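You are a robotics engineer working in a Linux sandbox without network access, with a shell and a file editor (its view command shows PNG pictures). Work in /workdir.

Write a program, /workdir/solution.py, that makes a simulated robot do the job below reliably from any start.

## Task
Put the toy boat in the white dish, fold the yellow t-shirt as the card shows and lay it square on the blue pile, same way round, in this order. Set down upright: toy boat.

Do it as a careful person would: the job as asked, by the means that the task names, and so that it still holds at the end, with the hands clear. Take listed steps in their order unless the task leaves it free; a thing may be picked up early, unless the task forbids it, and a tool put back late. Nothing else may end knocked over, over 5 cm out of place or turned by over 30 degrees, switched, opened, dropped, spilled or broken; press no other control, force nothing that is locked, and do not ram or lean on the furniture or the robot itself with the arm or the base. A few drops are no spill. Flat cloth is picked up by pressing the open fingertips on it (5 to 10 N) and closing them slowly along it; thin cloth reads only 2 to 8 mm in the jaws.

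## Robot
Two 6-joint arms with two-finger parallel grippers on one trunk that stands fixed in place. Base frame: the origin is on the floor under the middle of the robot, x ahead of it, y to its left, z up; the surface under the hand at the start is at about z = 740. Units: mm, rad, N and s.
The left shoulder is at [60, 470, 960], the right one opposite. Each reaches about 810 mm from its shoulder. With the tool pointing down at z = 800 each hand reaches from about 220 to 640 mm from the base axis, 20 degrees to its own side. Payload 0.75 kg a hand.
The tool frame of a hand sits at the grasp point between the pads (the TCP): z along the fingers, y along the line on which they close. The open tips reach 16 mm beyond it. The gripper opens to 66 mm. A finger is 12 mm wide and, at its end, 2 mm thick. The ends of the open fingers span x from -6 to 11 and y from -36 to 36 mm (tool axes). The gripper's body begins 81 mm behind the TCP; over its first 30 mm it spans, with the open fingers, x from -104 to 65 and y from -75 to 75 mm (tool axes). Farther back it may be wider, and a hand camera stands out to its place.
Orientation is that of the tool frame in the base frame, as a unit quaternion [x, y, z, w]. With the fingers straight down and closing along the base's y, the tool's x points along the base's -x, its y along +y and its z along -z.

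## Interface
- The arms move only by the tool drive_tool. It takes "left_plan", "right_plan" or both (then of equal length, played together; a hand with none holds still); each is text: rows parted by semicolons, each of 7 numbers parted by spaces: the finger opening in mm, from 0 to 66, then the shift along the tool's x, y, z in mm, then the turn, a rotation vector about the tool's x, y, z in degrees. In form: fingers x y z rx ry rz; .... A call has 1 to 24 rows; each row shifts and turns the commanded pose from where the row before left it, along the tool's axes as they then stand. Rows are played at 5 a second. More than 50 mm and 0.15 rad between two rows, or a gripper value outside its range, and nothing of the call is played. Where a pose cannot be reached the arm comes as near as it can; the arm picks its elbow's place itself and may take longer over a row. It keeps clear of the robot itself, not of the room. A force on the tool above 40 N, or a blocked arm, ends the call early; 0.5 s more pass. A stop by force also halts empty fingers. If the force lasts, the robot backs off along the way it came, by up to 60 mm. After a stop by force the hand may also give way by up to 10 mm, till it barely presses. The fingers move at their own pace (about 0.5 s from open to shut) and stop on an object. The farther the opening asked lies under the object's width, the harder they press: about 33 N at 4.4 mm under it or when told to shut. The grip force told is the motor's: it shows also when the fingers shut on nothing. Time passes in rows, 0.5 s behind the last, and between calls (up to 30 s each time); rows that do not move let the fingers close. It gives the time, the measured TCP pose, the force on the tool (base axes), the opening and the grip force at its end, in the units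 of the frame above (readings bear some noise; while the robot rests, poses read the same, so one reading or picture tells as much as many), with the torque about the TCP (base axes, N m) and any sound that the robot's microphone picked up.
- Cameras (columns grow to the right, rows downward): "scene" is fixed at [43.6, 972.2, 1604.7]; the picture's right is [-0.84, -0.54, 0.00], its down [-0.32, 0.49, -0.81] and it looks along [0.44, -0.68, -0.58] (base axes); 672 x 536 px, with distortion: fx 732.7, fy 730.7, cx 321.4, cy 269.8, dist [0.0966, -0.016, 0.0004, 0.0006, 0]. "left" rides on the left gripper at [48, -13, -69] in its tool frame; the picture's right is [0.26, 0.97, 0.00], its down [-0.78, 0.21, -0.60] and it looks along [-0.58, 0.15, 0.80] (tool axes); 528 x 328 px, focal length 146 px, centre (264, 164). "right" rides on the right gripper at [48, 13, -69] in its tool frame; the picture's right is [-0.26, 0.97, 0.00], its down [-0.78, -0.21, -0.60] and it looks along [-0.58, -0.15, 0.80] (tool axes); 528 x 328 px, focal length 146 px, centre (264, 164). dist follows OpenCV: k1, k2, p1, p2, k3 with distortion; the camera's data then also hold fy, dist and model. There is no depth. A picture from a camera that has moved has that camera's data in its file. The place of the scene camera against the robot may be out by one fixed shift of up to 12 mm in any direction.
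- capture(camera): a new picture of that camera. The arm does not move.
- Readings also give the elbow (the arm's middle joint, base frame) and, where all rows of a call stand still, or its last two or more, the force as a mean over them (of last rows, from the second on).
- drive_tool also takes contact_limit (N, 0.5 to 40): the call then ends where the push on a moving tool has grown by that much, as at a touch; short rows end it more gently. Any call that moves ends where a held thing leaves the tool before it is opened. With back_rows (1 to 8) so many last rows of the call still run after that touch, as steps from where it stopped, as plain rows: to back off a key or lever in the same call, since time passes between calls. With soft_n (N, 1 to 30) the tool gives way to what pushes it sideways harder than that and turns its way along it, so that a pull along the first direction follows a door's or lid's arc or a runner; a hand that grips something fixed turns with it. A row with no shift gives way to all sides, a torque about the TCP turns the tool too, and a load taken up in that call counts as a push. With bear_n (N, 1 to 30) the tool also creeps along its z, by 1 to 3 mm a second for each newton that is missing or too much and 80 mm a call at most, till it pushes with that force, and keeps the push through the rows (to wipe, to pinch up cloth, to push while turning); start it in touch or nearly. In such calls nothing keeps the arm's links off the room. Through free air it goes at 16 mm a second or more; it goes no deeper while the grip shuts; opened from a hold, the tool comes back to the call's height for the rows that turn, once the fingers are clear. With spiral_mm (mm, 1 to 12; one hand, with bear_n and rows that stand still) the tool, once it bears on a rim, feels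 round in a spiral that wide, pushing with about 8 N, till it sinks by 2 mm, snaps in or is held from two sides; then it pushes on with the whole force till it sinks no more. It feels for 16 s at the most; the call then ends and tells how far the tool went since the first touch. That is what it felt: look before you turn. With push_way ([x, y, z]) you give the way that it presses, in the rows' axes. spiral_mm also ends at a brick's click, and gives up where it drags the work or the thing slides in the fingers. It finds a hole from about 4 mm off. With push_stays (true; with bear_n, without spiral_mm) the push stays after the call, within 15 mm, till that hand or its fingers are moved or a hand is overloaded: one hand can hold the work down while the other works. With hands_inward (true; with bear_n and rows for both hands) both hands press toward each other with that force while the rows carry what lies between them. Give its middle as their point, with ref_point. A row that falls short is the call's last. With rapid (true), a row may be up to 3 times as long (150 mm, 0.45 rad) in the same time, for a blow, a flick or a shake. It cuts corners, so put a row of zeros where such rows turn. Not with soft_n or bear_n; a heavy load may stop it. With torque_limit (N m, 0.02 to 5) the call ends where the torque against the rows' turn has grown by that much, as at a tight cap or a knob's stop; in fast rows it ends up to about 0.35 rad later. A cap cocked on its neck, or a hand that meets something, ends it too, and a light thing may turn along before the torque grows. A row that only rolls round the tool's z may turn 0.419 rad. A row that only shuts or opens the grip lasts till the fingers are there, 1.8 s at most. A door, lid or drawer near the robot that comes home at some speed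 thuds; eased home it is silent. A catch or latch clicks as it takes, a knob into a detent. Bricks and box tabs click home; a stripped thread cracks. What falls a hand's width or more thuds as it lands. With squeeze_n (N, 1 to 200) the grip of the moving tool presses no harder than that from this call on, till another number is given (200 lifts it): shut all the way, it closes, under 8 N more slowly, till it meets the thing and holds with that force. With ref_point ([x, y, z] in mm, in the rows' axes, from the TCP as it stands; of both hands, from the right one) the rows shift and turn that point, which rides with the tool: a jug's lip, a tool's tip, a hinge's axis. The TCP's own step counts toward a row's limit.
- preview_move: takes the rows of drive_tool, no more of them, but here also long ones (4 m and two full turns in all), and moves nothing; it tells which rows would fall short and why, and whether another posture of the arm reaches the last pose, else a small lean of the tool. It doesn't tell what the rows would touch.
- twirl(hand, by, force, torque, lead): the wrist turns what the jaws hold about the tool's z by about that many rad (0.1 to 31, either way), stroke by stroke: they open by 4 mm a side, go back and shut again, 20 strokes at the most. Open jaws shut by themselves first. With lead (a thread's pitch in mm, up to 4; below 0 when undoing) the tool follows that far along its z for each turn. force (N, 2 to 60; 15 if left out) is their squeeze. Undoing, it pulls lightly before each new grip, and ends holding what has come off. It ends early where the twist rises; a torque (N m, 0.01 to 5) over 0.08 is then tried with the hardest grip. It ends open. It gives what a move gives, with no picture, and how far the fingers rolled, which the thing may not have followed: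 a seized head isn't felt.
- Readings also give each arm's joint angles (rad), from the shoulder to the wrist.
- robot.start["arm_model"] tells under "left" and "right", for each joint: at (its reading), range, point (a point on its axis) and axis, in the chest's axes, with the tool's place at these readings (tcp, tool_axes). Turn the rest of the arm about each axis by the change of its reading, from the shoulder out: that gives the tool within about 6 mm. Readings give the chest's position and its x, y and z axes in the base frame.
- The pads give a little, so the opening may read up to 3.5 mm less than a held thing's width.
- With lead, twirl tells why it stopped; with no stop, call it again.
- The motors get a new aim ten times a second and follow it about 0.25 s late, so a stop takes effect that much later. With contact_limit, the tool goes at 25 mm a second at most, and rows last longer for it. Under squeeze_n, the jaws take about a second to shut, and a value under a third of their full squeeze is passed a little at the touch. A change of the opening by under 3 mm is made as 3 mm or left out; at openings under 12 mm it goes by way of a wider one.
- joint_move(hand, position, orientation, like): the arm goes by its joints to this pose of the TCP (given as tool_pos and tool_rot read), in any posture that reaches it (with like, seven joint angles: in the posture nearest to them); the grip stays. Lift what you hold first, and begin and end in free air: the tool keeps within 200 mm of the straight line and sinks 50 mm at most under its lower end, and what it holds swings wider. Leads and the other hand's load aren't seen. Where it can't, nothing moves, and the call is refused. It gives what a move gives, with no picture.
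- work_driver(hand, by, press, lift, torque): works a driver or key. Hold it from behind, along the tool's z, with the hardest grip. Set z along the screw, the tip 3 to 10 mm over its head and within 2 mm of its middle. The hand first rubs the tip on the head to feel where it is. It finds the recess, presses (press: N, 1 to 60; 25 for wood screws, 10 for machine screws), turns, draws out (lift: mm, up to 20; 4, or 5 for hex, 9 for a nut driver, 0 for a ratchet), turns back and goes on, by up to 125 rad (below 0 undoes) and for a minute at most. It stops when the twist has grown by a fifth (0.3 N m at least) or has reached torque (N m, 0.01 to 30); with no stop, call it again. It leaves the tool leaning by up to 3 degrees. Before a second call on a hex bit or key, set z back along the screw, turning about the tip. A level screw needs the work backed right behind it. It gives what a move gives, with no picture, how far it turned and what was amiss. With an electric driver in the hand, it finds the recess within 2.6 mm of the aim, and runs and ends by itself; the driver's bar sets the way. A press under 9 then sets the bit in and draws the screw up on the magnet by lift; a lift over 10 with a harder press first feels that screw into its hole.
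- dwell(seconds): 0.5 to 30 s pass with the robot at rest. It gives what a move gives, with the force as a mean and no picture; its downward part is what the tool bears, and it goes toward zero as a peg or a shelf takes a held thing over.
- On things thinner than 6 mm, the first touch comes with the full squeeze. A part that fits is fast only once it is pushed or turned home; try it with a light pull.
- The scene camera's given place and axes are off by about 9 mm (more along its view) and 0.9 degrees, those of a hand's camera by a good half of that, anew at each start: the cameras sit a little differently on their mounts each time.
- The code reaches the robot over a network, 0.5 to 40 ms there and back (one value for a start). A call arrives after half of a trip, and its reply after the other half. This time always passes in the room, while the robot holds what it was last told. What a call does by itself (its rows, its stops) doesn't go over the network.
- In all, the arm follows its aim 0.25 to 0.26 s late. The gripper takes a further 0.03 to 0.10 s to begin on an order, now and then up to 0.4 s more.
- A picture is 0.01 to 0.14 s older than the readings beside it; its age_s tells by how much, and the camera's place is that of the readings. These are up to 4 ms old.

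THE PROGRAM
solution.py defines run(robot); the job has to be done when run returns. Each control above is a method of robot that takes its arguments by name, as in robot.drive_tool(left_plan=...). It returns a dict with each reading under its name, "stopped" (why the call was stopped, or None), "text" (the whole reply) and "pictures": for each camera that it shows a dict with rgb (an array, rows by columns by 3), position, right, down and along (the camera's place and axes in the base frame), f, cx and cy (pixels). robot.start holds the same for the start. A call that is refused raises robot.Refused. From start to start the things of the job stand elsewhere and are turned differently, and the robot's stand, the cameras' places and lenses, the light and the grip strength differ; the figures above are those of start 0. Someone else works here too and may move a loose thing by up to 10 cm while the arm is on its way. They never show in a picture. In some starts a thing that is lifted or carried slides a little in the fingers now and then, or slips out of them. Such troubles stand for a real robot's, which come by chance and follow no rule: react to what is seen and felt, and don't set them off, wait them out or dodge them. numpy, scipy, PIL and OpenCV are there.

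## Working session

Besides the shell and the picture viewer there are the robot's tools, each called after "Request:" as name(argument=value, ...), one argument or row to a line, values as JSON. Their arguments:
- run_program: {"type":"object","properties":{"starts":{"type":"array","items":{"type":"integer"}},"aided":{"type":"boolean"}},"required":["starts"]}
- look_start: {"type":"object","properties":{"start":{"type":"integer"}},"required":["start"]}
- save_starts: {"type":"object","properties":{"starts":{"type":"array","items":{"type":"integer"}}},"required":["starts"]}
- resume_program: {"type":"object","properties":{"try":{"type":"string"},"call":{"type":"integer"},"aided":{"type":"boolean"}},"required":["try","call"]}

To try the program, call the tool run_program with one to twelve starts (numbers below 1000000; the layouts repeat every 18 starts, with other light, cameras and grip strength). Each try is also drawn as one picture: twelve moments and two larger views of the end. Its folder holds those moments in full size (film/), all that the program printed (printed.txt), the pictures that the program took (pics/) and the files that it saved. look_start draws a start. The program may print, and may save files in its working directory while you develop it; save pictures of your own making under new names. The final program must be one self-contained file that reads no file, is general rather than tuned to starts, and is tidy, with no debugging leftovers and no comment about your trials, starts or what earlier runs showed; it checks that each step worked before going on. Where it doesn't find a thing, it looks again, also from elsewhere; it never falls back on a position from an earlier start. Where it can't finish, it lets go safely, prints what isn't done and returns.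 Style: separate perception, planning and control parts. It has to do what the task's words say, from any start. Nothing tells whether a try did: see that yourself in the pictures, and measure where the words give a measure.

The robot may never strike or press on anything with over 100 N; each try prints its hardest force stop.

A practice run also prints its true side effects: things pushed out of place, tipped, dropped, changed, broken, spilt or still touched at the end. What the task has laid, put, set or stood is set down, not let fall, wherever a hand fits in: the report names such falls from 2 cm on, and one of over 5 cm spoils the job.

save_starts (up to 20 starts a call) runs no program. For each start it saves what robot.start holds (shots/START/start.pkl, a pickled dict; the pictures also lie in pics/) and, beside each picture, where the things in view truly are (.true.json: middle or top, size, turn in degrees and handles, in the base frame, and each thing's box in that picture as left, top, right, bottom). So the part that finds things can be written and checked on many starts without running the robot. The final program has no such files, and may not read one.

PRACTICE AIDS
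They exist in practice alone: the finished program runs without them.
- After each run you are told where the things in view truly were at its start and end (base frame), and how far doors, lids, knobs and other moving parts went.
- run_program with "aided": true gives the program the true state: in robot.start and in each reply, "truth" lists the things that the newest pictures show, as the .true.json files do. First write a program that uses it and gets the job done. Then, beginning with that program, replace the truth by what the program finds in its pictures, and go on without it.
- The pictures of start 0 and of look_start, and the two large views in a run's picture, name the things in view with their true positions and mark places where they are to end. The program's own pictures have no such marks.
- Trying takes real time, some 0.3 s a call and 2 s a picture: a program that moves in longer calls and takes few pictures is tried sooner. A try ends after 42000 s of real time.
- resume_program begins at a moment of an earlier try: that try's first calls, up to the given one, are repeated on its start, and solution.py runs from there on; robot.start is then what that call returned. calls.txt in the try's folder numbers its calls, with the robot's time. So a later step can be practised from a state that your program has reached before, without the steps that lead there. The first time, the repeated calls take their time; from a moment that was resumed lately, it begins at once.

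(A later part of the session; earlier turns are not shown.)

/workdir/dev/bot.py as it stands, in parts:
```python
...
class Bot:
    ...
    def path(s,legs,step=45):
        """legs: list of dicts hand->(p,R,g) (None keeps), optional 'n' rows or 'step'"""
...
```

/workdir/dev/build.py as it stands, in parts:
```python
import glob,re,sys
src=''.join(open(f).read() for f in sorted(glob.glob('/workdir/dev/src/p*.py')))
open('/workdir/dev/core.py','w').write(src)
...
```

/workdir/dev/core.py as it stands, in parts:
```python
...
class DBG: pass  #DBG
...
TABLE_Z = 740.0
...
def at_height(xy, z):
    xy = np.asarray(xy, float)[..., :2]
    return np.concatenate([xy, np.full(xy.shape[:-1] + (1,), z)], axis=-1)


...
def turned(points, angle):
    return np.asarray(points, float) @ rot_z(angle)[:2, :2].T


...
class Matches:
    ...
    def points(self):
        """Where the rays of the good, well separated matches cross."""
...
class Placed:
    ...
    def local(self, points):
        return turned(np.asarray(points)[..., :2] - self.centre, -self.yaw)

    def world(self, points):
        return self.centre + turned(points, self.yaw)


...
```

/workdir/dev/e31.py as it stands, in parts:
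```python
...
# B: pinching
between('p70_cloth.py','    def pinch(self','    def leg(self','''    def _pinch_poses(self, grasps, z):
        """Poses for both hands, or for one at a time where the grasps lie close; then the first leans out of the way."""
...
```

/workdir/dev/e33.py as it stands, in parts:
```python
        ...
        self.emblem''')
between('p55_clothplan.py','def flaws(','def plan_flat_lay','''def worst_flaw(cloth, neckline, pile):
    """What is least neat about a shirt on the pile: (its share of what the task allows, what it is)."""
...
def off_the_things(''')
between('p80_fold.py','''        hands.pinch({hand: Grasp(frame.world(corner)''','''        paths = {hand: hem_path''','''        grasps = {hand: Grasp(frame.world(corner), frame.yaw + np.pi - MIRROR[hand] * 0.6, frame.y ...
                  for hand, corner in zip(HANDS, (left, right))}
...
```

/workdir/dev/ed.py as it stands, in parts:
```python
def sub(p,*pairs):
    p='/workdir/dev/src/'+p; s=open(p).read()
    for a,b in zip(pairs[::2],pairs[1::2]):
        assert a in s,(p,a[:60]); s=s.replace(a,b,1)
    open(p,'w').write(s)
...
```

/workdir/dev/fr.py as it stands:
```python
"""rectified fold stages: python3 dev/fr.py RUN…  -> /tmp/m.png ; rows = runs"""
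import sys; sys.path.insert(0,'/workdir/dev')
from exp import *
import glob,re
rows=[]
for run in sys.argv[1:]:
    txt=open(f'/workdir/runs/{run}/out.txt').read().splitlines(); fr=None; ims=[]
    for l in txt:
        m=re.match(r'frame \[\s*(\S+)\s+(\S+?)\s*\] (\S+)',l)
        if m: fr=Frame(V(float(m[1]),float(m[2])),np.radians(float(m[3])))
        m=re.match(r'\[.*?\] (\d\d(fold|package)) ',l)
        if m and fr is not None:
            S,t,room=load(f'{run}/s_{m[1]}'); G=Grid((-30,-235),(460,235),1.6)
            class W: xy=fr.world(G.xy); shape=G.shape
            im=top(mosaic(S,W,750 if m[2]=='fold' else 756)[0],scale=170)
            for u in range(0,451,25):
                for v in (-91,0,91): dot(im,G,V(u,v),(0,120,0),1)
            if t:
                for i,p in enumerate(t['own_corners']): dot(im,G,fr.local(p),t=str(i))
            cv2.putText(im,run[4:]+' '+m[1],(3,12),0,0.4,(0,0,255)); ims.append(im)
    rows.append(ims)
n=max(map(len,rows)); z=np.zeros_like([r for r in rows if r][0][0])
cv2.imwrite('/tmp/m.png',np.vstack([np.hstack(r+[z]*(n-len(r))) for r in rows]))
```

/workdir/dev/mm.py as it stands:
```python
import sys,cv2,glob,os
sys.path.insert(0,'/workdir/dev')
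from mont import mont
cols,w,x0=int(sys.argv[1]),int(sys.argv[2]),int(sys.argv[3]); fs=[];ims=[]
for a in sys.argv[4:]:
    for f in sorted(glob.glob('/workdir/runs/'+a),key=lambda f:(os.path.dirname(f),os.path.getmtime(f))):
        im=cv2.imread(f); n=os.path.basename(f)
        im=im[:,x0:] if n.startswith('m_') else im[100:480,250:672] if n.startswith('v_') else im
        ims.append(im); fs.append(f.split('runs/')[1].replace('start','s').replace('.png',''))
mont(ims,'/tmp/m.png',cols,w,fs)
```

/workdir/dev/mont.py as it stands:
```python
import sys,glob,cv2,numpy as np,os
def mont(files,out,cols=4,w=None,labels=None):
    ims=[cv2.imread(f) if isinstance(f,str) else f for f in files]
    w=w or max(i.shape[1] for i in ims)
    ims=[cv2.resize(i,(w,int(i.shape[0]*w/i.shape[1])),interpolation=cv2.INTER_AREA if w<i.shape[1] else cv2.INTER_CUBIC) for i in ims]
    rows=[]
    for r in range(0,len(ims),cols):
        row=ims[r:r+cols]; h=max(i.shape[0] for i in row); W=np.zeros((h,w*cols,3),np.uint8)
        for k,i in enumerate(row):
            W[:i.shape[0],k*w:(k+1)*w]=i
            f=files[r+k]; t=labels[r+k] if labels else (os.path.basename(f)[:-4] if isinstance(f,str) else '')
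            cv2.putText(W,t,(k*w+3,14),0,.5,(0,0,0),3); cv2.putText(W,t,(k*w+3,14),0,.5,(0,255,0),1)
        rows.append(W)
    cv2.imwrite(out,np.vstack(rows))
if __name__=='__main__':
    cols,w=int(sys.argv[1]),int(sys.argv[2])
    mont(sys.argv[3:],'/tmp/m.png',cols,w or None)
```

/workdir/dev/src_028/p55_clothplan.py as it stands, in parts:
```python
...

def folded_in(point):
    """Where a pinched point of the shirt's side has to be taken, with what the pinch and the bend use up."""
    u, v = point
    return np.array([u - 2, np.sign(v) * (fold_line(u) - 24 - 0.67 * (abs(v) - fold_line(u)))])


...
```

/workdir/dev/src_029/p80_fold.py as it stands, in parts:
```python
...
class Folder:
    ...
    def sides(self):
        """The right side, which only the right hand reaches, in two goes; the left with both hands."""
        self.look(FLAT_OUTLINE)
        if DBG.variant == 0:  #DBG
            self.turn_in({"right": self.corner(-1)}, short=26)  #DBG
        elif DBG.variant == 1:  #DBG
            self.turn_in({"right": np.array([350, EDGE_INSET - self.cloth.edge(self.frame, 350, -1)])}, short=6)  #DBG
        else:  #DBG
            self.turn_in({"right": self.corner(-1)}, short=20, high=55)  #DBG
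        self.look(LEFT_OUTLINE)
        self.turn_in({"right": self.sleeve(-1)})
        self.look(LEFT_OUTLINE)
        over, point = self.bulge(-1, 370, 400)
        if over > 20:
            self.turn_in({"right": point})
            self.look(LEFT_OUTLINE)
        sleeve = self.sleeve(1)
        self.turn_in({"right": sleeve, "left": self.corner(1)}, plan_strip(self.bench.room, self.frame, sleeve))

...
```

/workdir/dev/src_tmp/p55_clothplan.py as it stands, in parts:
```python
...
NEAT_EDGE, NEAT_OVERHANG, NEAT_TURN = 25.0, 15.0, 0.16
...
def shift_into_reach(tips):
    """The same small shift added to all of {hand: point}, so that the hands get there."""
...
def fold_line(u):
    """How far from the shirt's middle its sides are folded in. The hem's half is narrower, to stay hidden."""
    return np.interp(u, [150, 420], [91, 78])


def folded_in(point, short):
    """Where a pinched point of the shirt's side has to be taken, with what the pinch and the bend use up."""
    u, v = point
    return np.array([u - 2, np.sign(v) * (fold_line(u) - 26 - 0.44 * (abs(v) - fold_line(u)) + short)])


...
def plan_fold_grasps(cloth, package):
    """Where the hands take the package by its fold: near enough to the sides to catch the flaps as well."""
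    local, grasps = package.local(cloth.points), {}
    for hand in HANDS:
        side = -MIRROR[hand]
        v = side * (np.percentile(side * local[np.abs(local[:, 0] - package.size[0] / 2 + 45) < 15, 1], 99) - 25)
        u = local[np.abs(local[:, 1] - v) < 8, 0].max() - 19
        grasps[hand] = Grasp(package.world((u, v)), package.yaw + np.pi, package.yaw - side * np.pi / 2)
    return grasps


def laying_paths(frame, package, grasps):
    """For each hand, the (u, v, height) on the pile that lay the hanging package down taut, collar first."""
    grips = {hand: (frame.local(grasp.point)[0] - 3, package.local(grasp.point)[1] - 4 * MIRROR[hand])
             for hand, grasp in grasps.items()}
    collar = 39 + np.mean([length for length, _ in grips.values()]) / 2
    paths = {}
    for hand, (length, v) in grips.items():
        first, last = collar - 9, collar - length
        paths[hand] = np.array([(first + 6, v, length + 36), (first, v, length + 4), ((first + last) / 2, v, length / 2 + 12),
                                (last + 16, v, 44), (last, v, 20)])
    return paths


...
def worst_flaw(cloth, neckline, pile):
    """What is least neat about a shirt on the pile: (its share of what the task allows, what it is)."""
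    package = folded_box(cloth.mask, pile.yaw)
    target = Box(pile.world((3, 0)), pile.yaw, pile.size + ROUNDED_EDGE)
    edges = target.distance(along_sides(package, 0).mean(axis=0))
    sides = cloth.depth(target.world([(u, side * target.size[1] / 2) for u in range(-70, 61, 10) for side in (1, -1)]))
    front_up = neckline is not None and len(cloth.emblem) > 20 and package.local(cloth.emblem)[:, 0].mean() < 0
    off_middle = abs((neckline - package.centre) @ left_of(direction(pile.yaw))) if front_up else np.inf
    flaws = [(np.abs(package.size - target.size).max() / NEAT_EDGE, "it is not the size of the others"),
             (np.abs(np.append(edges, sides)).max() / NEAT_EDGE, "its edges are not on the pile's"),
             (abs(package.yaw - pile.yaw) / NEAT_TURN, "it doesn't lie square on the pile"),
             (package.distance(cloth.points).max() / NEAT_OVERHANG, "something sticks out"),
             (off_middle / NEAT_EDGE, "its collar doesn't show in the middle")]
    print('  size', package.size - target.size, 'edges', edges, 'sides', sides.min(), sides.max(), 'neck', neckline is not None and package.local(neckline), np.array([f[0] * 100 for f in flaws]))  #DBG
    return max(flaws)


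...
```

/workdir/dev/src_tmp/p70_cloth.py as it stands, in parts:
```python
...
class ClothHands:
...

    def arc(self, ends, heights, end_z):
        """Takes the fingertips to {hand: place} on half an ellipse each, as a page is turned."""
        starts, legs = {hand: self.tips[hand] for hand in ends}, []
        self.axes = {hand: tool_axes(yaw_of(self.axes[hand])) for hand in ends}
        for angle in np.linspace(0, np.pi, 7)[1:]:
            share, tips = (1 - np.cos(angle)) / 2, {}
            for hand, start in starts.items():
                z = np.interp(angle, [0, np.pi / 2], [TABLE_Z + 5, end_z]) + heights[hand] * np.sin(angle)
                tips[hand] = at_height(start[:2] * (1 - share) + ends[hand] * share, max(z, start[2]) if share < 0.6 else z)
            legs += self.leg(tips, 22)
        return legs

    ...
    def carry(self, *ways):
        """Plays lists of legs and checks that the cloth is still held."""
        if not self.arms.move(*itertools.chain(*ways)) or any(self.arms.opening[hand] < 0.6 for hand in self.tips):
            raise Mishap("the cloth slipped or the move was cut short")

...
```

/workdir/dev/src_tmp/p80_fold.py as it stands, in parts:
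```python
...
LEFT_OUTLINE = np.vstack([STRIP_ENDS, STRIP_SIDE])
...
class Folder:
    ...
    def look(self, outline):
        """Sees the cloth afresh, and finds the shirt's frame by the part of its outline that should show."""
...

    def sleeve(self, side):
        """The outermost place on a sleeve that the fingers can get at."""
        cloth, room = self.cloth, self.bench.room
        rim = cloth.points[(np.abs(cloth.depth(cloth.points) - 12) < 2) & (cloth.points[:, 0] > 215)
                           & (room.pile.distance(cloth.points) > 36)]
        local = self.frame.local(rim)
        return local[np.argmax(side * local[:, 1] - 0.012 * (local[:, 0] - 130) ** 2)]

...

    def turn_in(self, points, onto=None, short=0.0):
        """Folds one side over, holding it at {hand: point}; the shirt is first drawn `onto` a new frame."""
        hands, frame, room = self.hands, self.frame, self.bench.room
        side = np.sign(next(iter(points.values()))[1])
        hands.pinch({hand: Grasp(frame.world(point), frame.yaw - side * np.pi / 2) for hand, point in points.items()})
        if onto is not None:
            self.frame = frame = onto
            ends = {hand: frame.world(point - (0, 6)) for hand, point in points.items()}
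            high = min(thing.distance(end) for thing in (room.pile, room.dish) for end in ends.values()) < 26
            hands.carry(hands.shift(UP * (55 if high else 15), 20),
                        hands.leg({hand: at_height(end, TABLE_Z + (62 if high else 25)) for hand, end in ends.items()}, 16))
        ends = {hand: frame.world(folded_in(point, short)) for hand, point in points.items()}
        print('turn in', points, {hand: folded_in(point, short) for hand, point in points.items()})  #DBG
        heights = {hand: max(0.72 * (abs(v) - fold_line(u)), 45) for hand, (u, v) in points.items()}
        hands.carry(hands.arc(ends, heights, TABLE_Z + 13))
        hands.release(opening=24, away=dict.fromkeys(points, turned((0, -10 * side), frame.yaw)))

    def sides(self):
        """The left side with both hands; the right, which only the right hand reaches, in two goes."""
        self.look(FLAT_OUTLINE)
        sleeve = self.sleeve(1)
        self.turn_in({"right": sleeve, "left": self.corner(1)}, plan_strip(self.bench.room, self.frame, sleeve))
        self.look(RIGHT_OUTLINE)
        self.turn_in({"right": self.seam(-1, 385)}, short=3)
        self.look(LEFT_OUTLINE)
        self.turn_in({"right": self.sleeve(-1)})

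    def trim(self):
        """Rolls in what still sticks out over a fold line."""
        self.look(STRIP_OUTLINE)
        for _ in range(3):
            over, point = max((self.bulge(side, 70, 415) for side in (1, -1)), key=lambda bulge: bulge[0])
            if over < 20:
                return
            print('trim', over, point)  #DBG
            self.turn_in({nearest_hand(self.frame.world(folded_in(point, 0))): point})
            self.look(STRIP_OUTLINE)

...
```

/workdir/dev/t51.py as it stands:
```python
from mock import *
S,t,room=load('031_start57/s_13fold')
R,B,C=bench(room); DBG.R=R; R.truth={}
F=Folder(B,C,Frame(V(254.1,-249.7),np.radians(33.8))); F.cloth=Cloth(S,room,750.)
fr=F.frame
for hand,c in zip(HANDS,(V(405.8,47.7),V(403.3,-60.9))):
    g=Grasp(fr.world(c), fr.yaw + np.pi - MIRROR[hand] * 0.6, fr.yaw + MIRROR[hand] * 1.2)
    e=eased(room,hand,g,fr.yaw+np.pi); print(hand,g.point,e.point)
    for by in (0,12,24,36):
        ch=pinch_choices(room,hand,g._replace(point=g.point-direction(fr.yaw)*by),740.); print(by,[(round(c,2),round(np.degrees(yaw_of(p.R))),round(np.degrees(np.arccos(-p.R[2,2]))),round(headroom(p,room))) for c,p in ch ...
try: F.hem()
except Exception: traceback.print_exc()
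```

View /tmp/m.png

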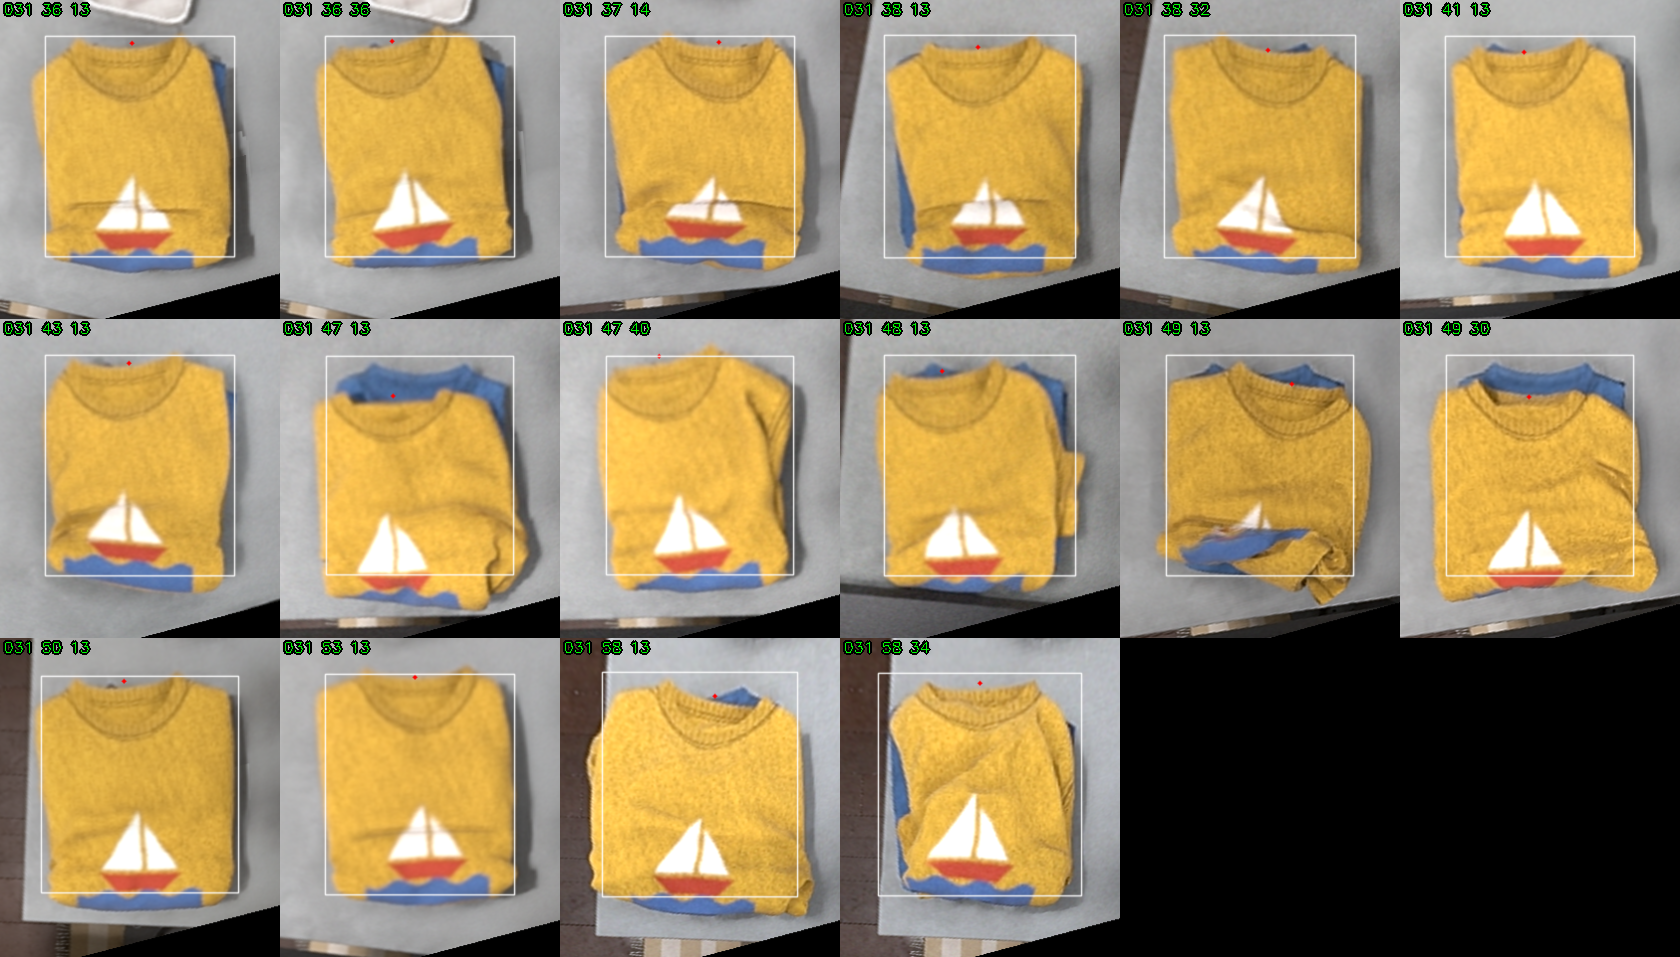

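```bash
cd /workdir; python3 dev/fr.py 031_start47 031_start48 031_start49 031_start53 031_start50; python3 -c "
import cv2
im=cv2.imread('/tmp/m.png'); print(im.shape); cv2.imwrite('/tmp/m.png',im[:,:294*6])"
```

```text
(1540, 2950, 3)
```

View /tmp/m.png

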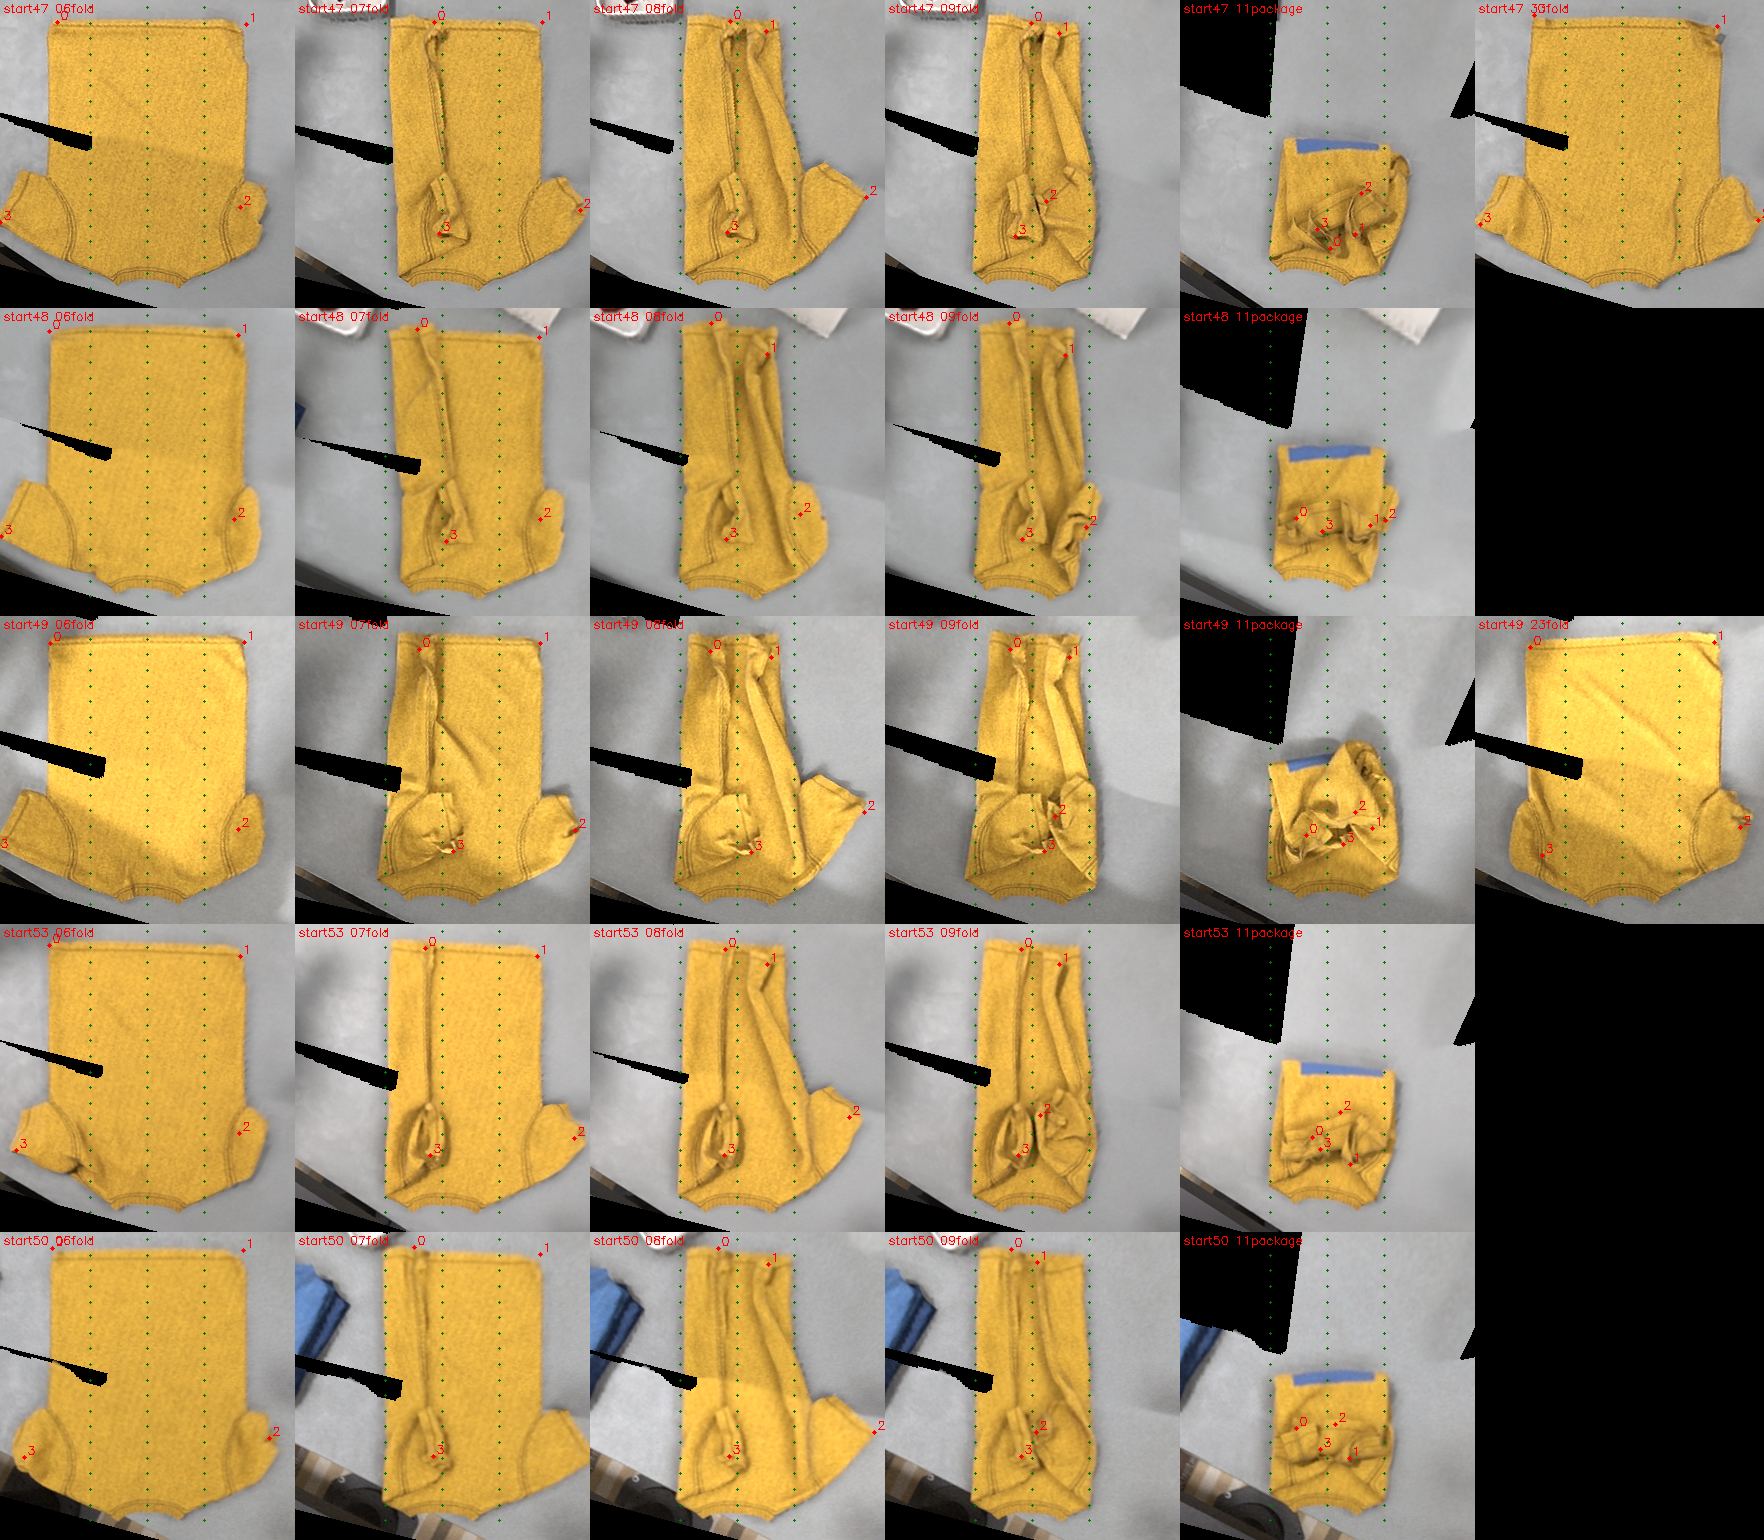

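```bash
cd /workdir/dev; cat > /tmp/e1.py <<'EOF'
import sys; sys.path.insert(0,'/workdir/dev')
from ed import *
sub('p55_clothplan.py','collar = 39 +','collar = 49 +','99) - 25)','99) - 23)','[91, 78]','[93, 80]',
'''def folded_in(point, short):''','''def folded_in(point):''',
'''(fold_line(u) - 26 - 0.44 * (abs(v) - fold_line(u)) + short)''','''(fold_line(u) - 26 - 0.44 * (abs(v) - fold_line(u)))''',
'''np.abs(np.append(edges, sides)).max() / NEAT_EDGE''','''max(*np.abs(edges), *sides, *(-0.6 * sides)) / NEAT_EDGE''')
sub('p80_fold.py','''    def sleeve(self, side):
        """The outermost place on a sleeve that the fingers can get at."""''','''    def sleeve(self, side, u):
        """The outermost place on a sleeve, about at u, that the fingers can get at."""''',
'(local[:, 0] - 130) ** 2','(local[:, 0] - u) ** 2',
'''    def turn_in(self, points, onto=None, short=0.0):
        """Folds one side over, holding it at {hand: point}; the shirt is first drawn `onto` a new frame."""''',
'''    def turn_in(self, points, onto=None, slack=(0, 0)):
        """Folds one side over, holding it at {hand: point}.

        The shirt is first drawn `onto` a new frame. `slack` leads from the points to where they would lie in flat cloth.
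        """''',
'''        ends = {hand: frame.world(folded_in(point, short)) for hand, point in points.items()}
        print('turn in', points, {hand: folded_in(point, short) for hand, point in points.items()})  #DBG
        heights = {hand: max(0.72 * (abs(v) - fold_line(u)), 45) for hand, (u, v) in points.items()}
        hands.carry(hands.arc(ends, heights, TABLE_Z + 13))''',
'''        flat = {hand: point + slack for hand, point in points.items()}
        ends = shift_into_reach({hand: at_height(frame.world(folded_in(point)), TABLE_Z + 13) for hand, point in flat.items()})
        print('turn in', points, {hand: (folded_in(point), frame.local(ends[hand]) - folded_in(point)) for hand, point in flat.items()})  #DBG
        hands.carry(hands.arc(ends, {hand: max(0.72 * (abs(v) - fold_line(u)), 45) for hand, (u, v) in flat.items()}))''',
'sleeve = self.sleeve(1)','sleeve = self.sleeve(1, 130)',
'''        self.turn_in({"right": self.seam(-1, 385)}, short=3)
        self.look(LEFT_OUTLINE)
        self.turn_in({"right": self.sleeve(-1)})''',
'''        if DBG.variant == 1:  #DBG
            self.turn_in({"right": self.sleeve(-1, 160)})  #DBG
            self.look(LEFT_OUTLINE)  #DBG
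            seam = self.seam(-1, 375)  #DBG
            return self.turn_in({"right": seam}, slack=(5, -140 - seam[1]))  #DBG
        if DBG.variant == 2:  #DBG
            self.turn_in({"right": self.seam(-1, 370)}, slack=(0, 6))  #DBG
            self.look(LEFT_OUTLINE)  #DBG
            return self.turn_in({"right": self.sleeve(-1, 195)}, slack=(-20, -33))  #DBG
        self.turn_in({"right": self.seam(-1, 385)}, slack=(0, 6))
        self.look(LEFT_OUTLINE)
        self.turn_in({"right": self.sleeve(-1, 165)}, slack=(-20, -33))''',
'folded_in(point, 0)','folded_in(point)')
sub('p70_cloth.py','''    def arc(self, ends, heights, end_z):
        """Takes the fingertips to {hand: place} on half an ellipse each, as a page is turned."""''','''    def arc(self, ends, heights):
        """Takes the fingertips to {hand: point} on half an ellipse each, as a page is turned."""''',
'[TABLE_Z + 5, end_z]','[TABLE_Z + 5, ends[hand][2]]','start[:2] * (1 - share) + ends[hand] * share','start * (1 - share) + ends[hand] * share')
EOF
python3 /tmp/e1.py && python3 build.py && python3 t51.py; grep -nE "strip|best_frame|UNREACH|turn in|nudged|^dish|^frame|^hem " ../runs/031_start57/out.txt | cut -c1-220
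```

```text
left [564.8  15.7] [564.8  15.7]
0 [(np.float64(0.23), -22, 28, 17), (np.float64(0.41), -7, 34, 19), (np.float64(0.53), -22, 31, 11), (np.float64(0.59), -7, 38, 14), (np.float64(0.88), -22, 34, 6), (np.float64(0.91), -7, 41, 9), (np.float64(1.24), -7, 45, 4)]
12 [(np.float64(0.23), -22, 28, 22), (np.float64(0.3), -22, 31, 17), (np.float64(0.41), -7, 34, 28), (np.float64(0.48), -7, 38, 22), (np.float64(0.56), -22, 34, 12), (np.float64(0.57), -7, 41, 16), (np.float64(0.63), -37, 24, 8), (np.float64(0.89), -22, 38, 7), (np.float64(0.92), -37, 28, 3), (np.float64(0.93), -7, 45, 10), (np.float64(0.99), -52, 24, 3), (np.float64(1.33), -7, 48, 5)]
24 [(np.float64(0.22), -37, 24, 22), (np.float64(0.23), -22, 28, 27), (np.float64(0.27), -37, 28, 17), (np.float64(0.3), -22, 31, 23), (np.float64(0.36), -22, 34, 19), (np.float64(0.41), -7, 34, 28), (np.float64(0.48), -7, 38, 22), (np.float64(0.52), -22, 41, 16), (np.float64(0.54), -22, 38, 14), (np.float64(0.57), -7, 41, 16), (np.float64(0.57), -37, 31, 11), (np.float64(0.89), -22, 45, 10)]
36 [(np.float64(0.22), -37, 24, 22), (np.float64(0.23), -22, 28, 39), (np.float64(0.27), -37, 28, 22), (np.float64(0.3), -22, 31, 33), (np.float64(0.33), -37, 31, 17), (np.float64(0.36), -22, 34, 28), (np.float64(0.41), -7, 34, 28), (np.float64(0.44), -22, 38, 22), (np.float64(0.48), -7, 38, 22), (np.float64(0.52), -22, 41, 16), (np.float64(0.57), -7, 41, 16), (np.float64(0.6), -37, 34, 12)]
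right [623.1 -76. ] [623.1 -76. ]
0 [(np.float64(0.53), 59, 34, 28), (np.float64(0.6), 59, 38, 22), (np.float64(0.66), 44, 31, 33), (np.float64(0.69), 59, 41, 16), (np.float64(0.73), 44, 34, 28), (np.float64(0.81), 44, 38, 22), (np.float64(0.89), 44, 41, 16), (np.float64(1.06), 59, 45, 10), (np.float64(1.26), 44, 45, 10), (np.float64(1.45), 59, 48, 5)]
12 [(np.float64(0.4), 59, 28, 39), (np.float64(0.46), 59, 31, 33), (np.float64(0.48), 74, 38, 22), (np.float64(0.53), 59, 34, 28), (np.float64(0.55), 44, 24, 44), (np.float64(0.57), 74, 41, 16), (np.float64(0.6), 44, 28, 39), (np.float64(0.6), 59, 38, 22), (np.float64(0.66), 44, 31, 33), (np.float64(0.69), 59, 41, 16), (np.float64(0.73), 44, 34, 28), (np.float64(0.81), 44, 38, 22)]
24 [(np.float64(0.34), 74, 31, 33), (np.float64(0.35), 59, 24, 44), (np.float64(0.4), 59, 28, 39), (np.float64(0.41), 74, 34, 28), (np.float64(0.46), 59, 31, 33), (np.float64(0.48), 74, 38, 22), (np.float64(0.5), 44, 21, 49), (np.float64(0.53), 59, 34, 28), (np.float64(0.55), 44, 24, 44), (np.float64(0.57), 74, 41, 16), (np.float64(0.6), 44, 28, 39), (np.float64(0.6), 59, 38, 22)]
36 [(np.float64(0.22), 74, 24, 44), (np.float64(0.28), 74, 28, 39), (np.float64(0.3), 59, 21, 49), (np.float64(0.34), 74, 31, 33), (np.float64(0.35), 59, 24, 44), (np.float64(0.4), 59, 28, 39), (np.float64(0.41), 74, 34, 28), (np.float64(0.46), 59, 31, 33), (np.float64(0.46), 44, 17, 54), (np.float64(0.48), 74, 38, 22), (np.float64(0.5), 44, 21, 49), (np.float64(0.53), 59, 34, 28)]
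hem [405.7  48. ] [403.3 -60.7]
  shut 1.5 ('right', 3.0, 0, array([618.7, -83. , 740. ]), array([-0. , -0. ,  3.4]), 59, 34) 
2:dish Box(centre=array([523.8,  93.8]), yaw=np.float64(1.6755160819145565), size=array([121.,  96.])) [529.0, 99.0, 751.0]
5:nudged [543.8 129.6 752. ] [571.1 178.4 752. ] [ -5.3 -10.6   4.3] [-10.6   4.1   1.4]
6:dish Box(centre=array([532.5, 117.5]), yaw=np.float64(1.6755160819145565), size=array([121.,  96.])) [537.0, 123.0, 751.0]
10:dish Box(centre=array([532.5, 117.5]), yaw=np.float64(1.6755160819145565), size=array([121.,  96.])) [537.0, 123.0, 751.0]
15:dish Box(centre=array([532.5, 117.5]), yaw=np.float64(1.6755160819145565), size=array([121.,  96.])) [537.0, 123.0, 751.0]
17:best_frame [ 224. -354.] 28.0 11.077571285562142
18:best_frame [ 218. -330.] 28.0 15.198958903076354
19:best_frame [ 218. -330.] 31.0 14.297249678657625
20:best_frame [ 570. -180.] 0.0 39.06163780929717
22:hem fit - None print 456.0
36:hem fit F Frame(centre=array([  14.6, -125.7]), yaw=np.float64(-0.042685433150679186)) print 0.0
42:dish Box(centre=array([532.5, 117.5]), yaw=np.float64(1.6755160819145565), size=array([121.,  96.])) [537.0, 123.0, 751.0]
44:frame [ 234.2 -367.4] 30.2 1.0 40:137/140 80:218/182 120:236/183 160:214/181 200:158/155 240:155/155 280:157/156 320:157/156 360:156/156 400:157/153
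46:strip Frame(centre=array([ 234.2, -367.4]), yaw=np.float64(0.5271079680808447)) [35. 65.] 0 -49
48:turn in {'right': array([110.8, 226.4]), 'left': array([413. , 137.9])} {'right': array([108.8,   5.4]), 'left': array([411. ,  26.1])}
49:UNREACHABLE {'left': (array([573.8, -64.3, 753. ]), array([ 0.,  0., -1.]))}
53:best_frame [ 224. -354.] 28.0 11.077571285562142
54:best_frame [ 218. -330.] 28.0 15.198958903076354
55:best_frame [ 218. -330.] 31.0 14.297249678657625
56:best_frame [ 570. -180.] 0.0 39.06163780929717
58:hem fit F Frame(centre=array([ 221.9, -279. ]), yaw=np.float64(0.455478311873021)) print 0.0
64:dish Box(centre=array([535. , 126.2]), yaw=np.float64(1.6755160819145565), size=array([121.,  96.])) [540.0, 131.0, 751.0]
66:frame [ 239.5 -370.6] 31.4 0.95 40:111/131 80:189/177 120:216/177 160:187/170 200:160/153 240:157/155 280:158/155 320:157/156 360:156/158 400:155/155
68:strip Frame(centre=array([ 239.5, -370.6]), yaw=np.float64(0.5477843940950963)) [40. 95.] 4 -10
70:turn in {'right': array([135. , 208.8]), 'left': array([415.3, 139.8])} {'right': array([133. ,  13.2]), 'left': array([413.3,  25.1])}
71:frame [ 249.6 -260.9] 36.9 0.94 40:106/157 80:105/186 120:99/183 160:92/178 200:78/157 240:88/156 280:86/157 320:82/158 360:79/160 400:72/153
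74:turn in {'right': array([ 385. , -146.2])} {'right': array([383. , -27.4])}
75:frame [ 251.7 -248.1] 33.2 0.98 40:99/125 80:98/172 120:93/177 160:90/162 200:87/139 240:88/106 280:85/86 320:83/72 360:79/67 400:72/66
78:turn in {'right': array([ 121.7, -165.4])} {'right': array([119.7, -32.3])}
79:frame [ 254.1 -249.7] 33.8 0.9 40:100/86 80:99/89 120:94/90 160:90/91 200:88/91 240:87/93 280:85/85 320:82/77 360:78/69 400:69/67
81:hem [405.8  47.7] [403.3 -60.9]Traceback (most recent call last):
  File "/workdir/dev/t51.py", line 11, in <module>
    try: F.hem()
         ~~~~~^^
  File "/workdir/dev/core.py", line 2157, in hem
    hands.pinch({hand: eased(self.bench.room, hand, grasp, frame.yaw + np.pi) for hand, grasp in grasps.items()}, 36)
    ~~~~~~~~~~~^^^^^^^^^^^^^^^^^^^^^^^^^^^^^^^^^^^^^^^^^^^^^^^^^^^^^^^^^^^^^^^^^^^^^^^^^^^^^^^^^^^^^^^^^^^^^^^^^^^^^^
  File "/workdir/dev/core.py", line 1820, in pinch
    poses = self._pinch_poses({hand: inside(grasps[hand], 11.0 * count, (0.0, 0.5, -0.5)[count])
                               for hand, count in misses.items()}, z)
  File "/workdir/dev/core.py", line 1811, in _pinch_poses
    raise Mishap("the cloth is out of reach")
core.Mishap: the cloth is out of reach
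```

```bash
cd /workdir; ls runs/031_start57/m_*; python3 dev/mm.py 3 620 0 'runs/031_start57/m_*fold.png'
```

```text
runs/031_start57/m_01tips.png
runs/031_start57/m_03hem.png
runs/031_start57/m_05flat.png
runs/031_start57/m_06fold.png
runs/031_start57/m_07hem.png
runs/031_start57/m_09flat.png
runs/031_start57/m_10fold.png
runs/031_start57/m_11fold.png
runs/031_start57/m_12fold.png
runs/031_start57/m_13fold.png
runs/031_start57/m_st.pngTraceback (most recent call last):
  File "/workdir/dev/mm.py", line 10, in <module>
    mont(ims,'/tmp/m.png',cols,w,fs)
    ~~~~^^^^^^^^^^^^^^^^^^^^^^^^^^^^
  File "/workdir/dev/mont.py", line 14, in mont
    cv2.imwrite(out,np.vstack(rows))
                    ~~~~~~~~~^^^^^^
    return _nx.concatenate(arrs, 0, dtype=dtype, casting=casting)
           ~~~~~~~~~~~~~~~^^^^^^^^^^^^^^^^^^^^^^^^^^^^^^^^^^^^^^^
ValueError: need at least one array to concatenate
```

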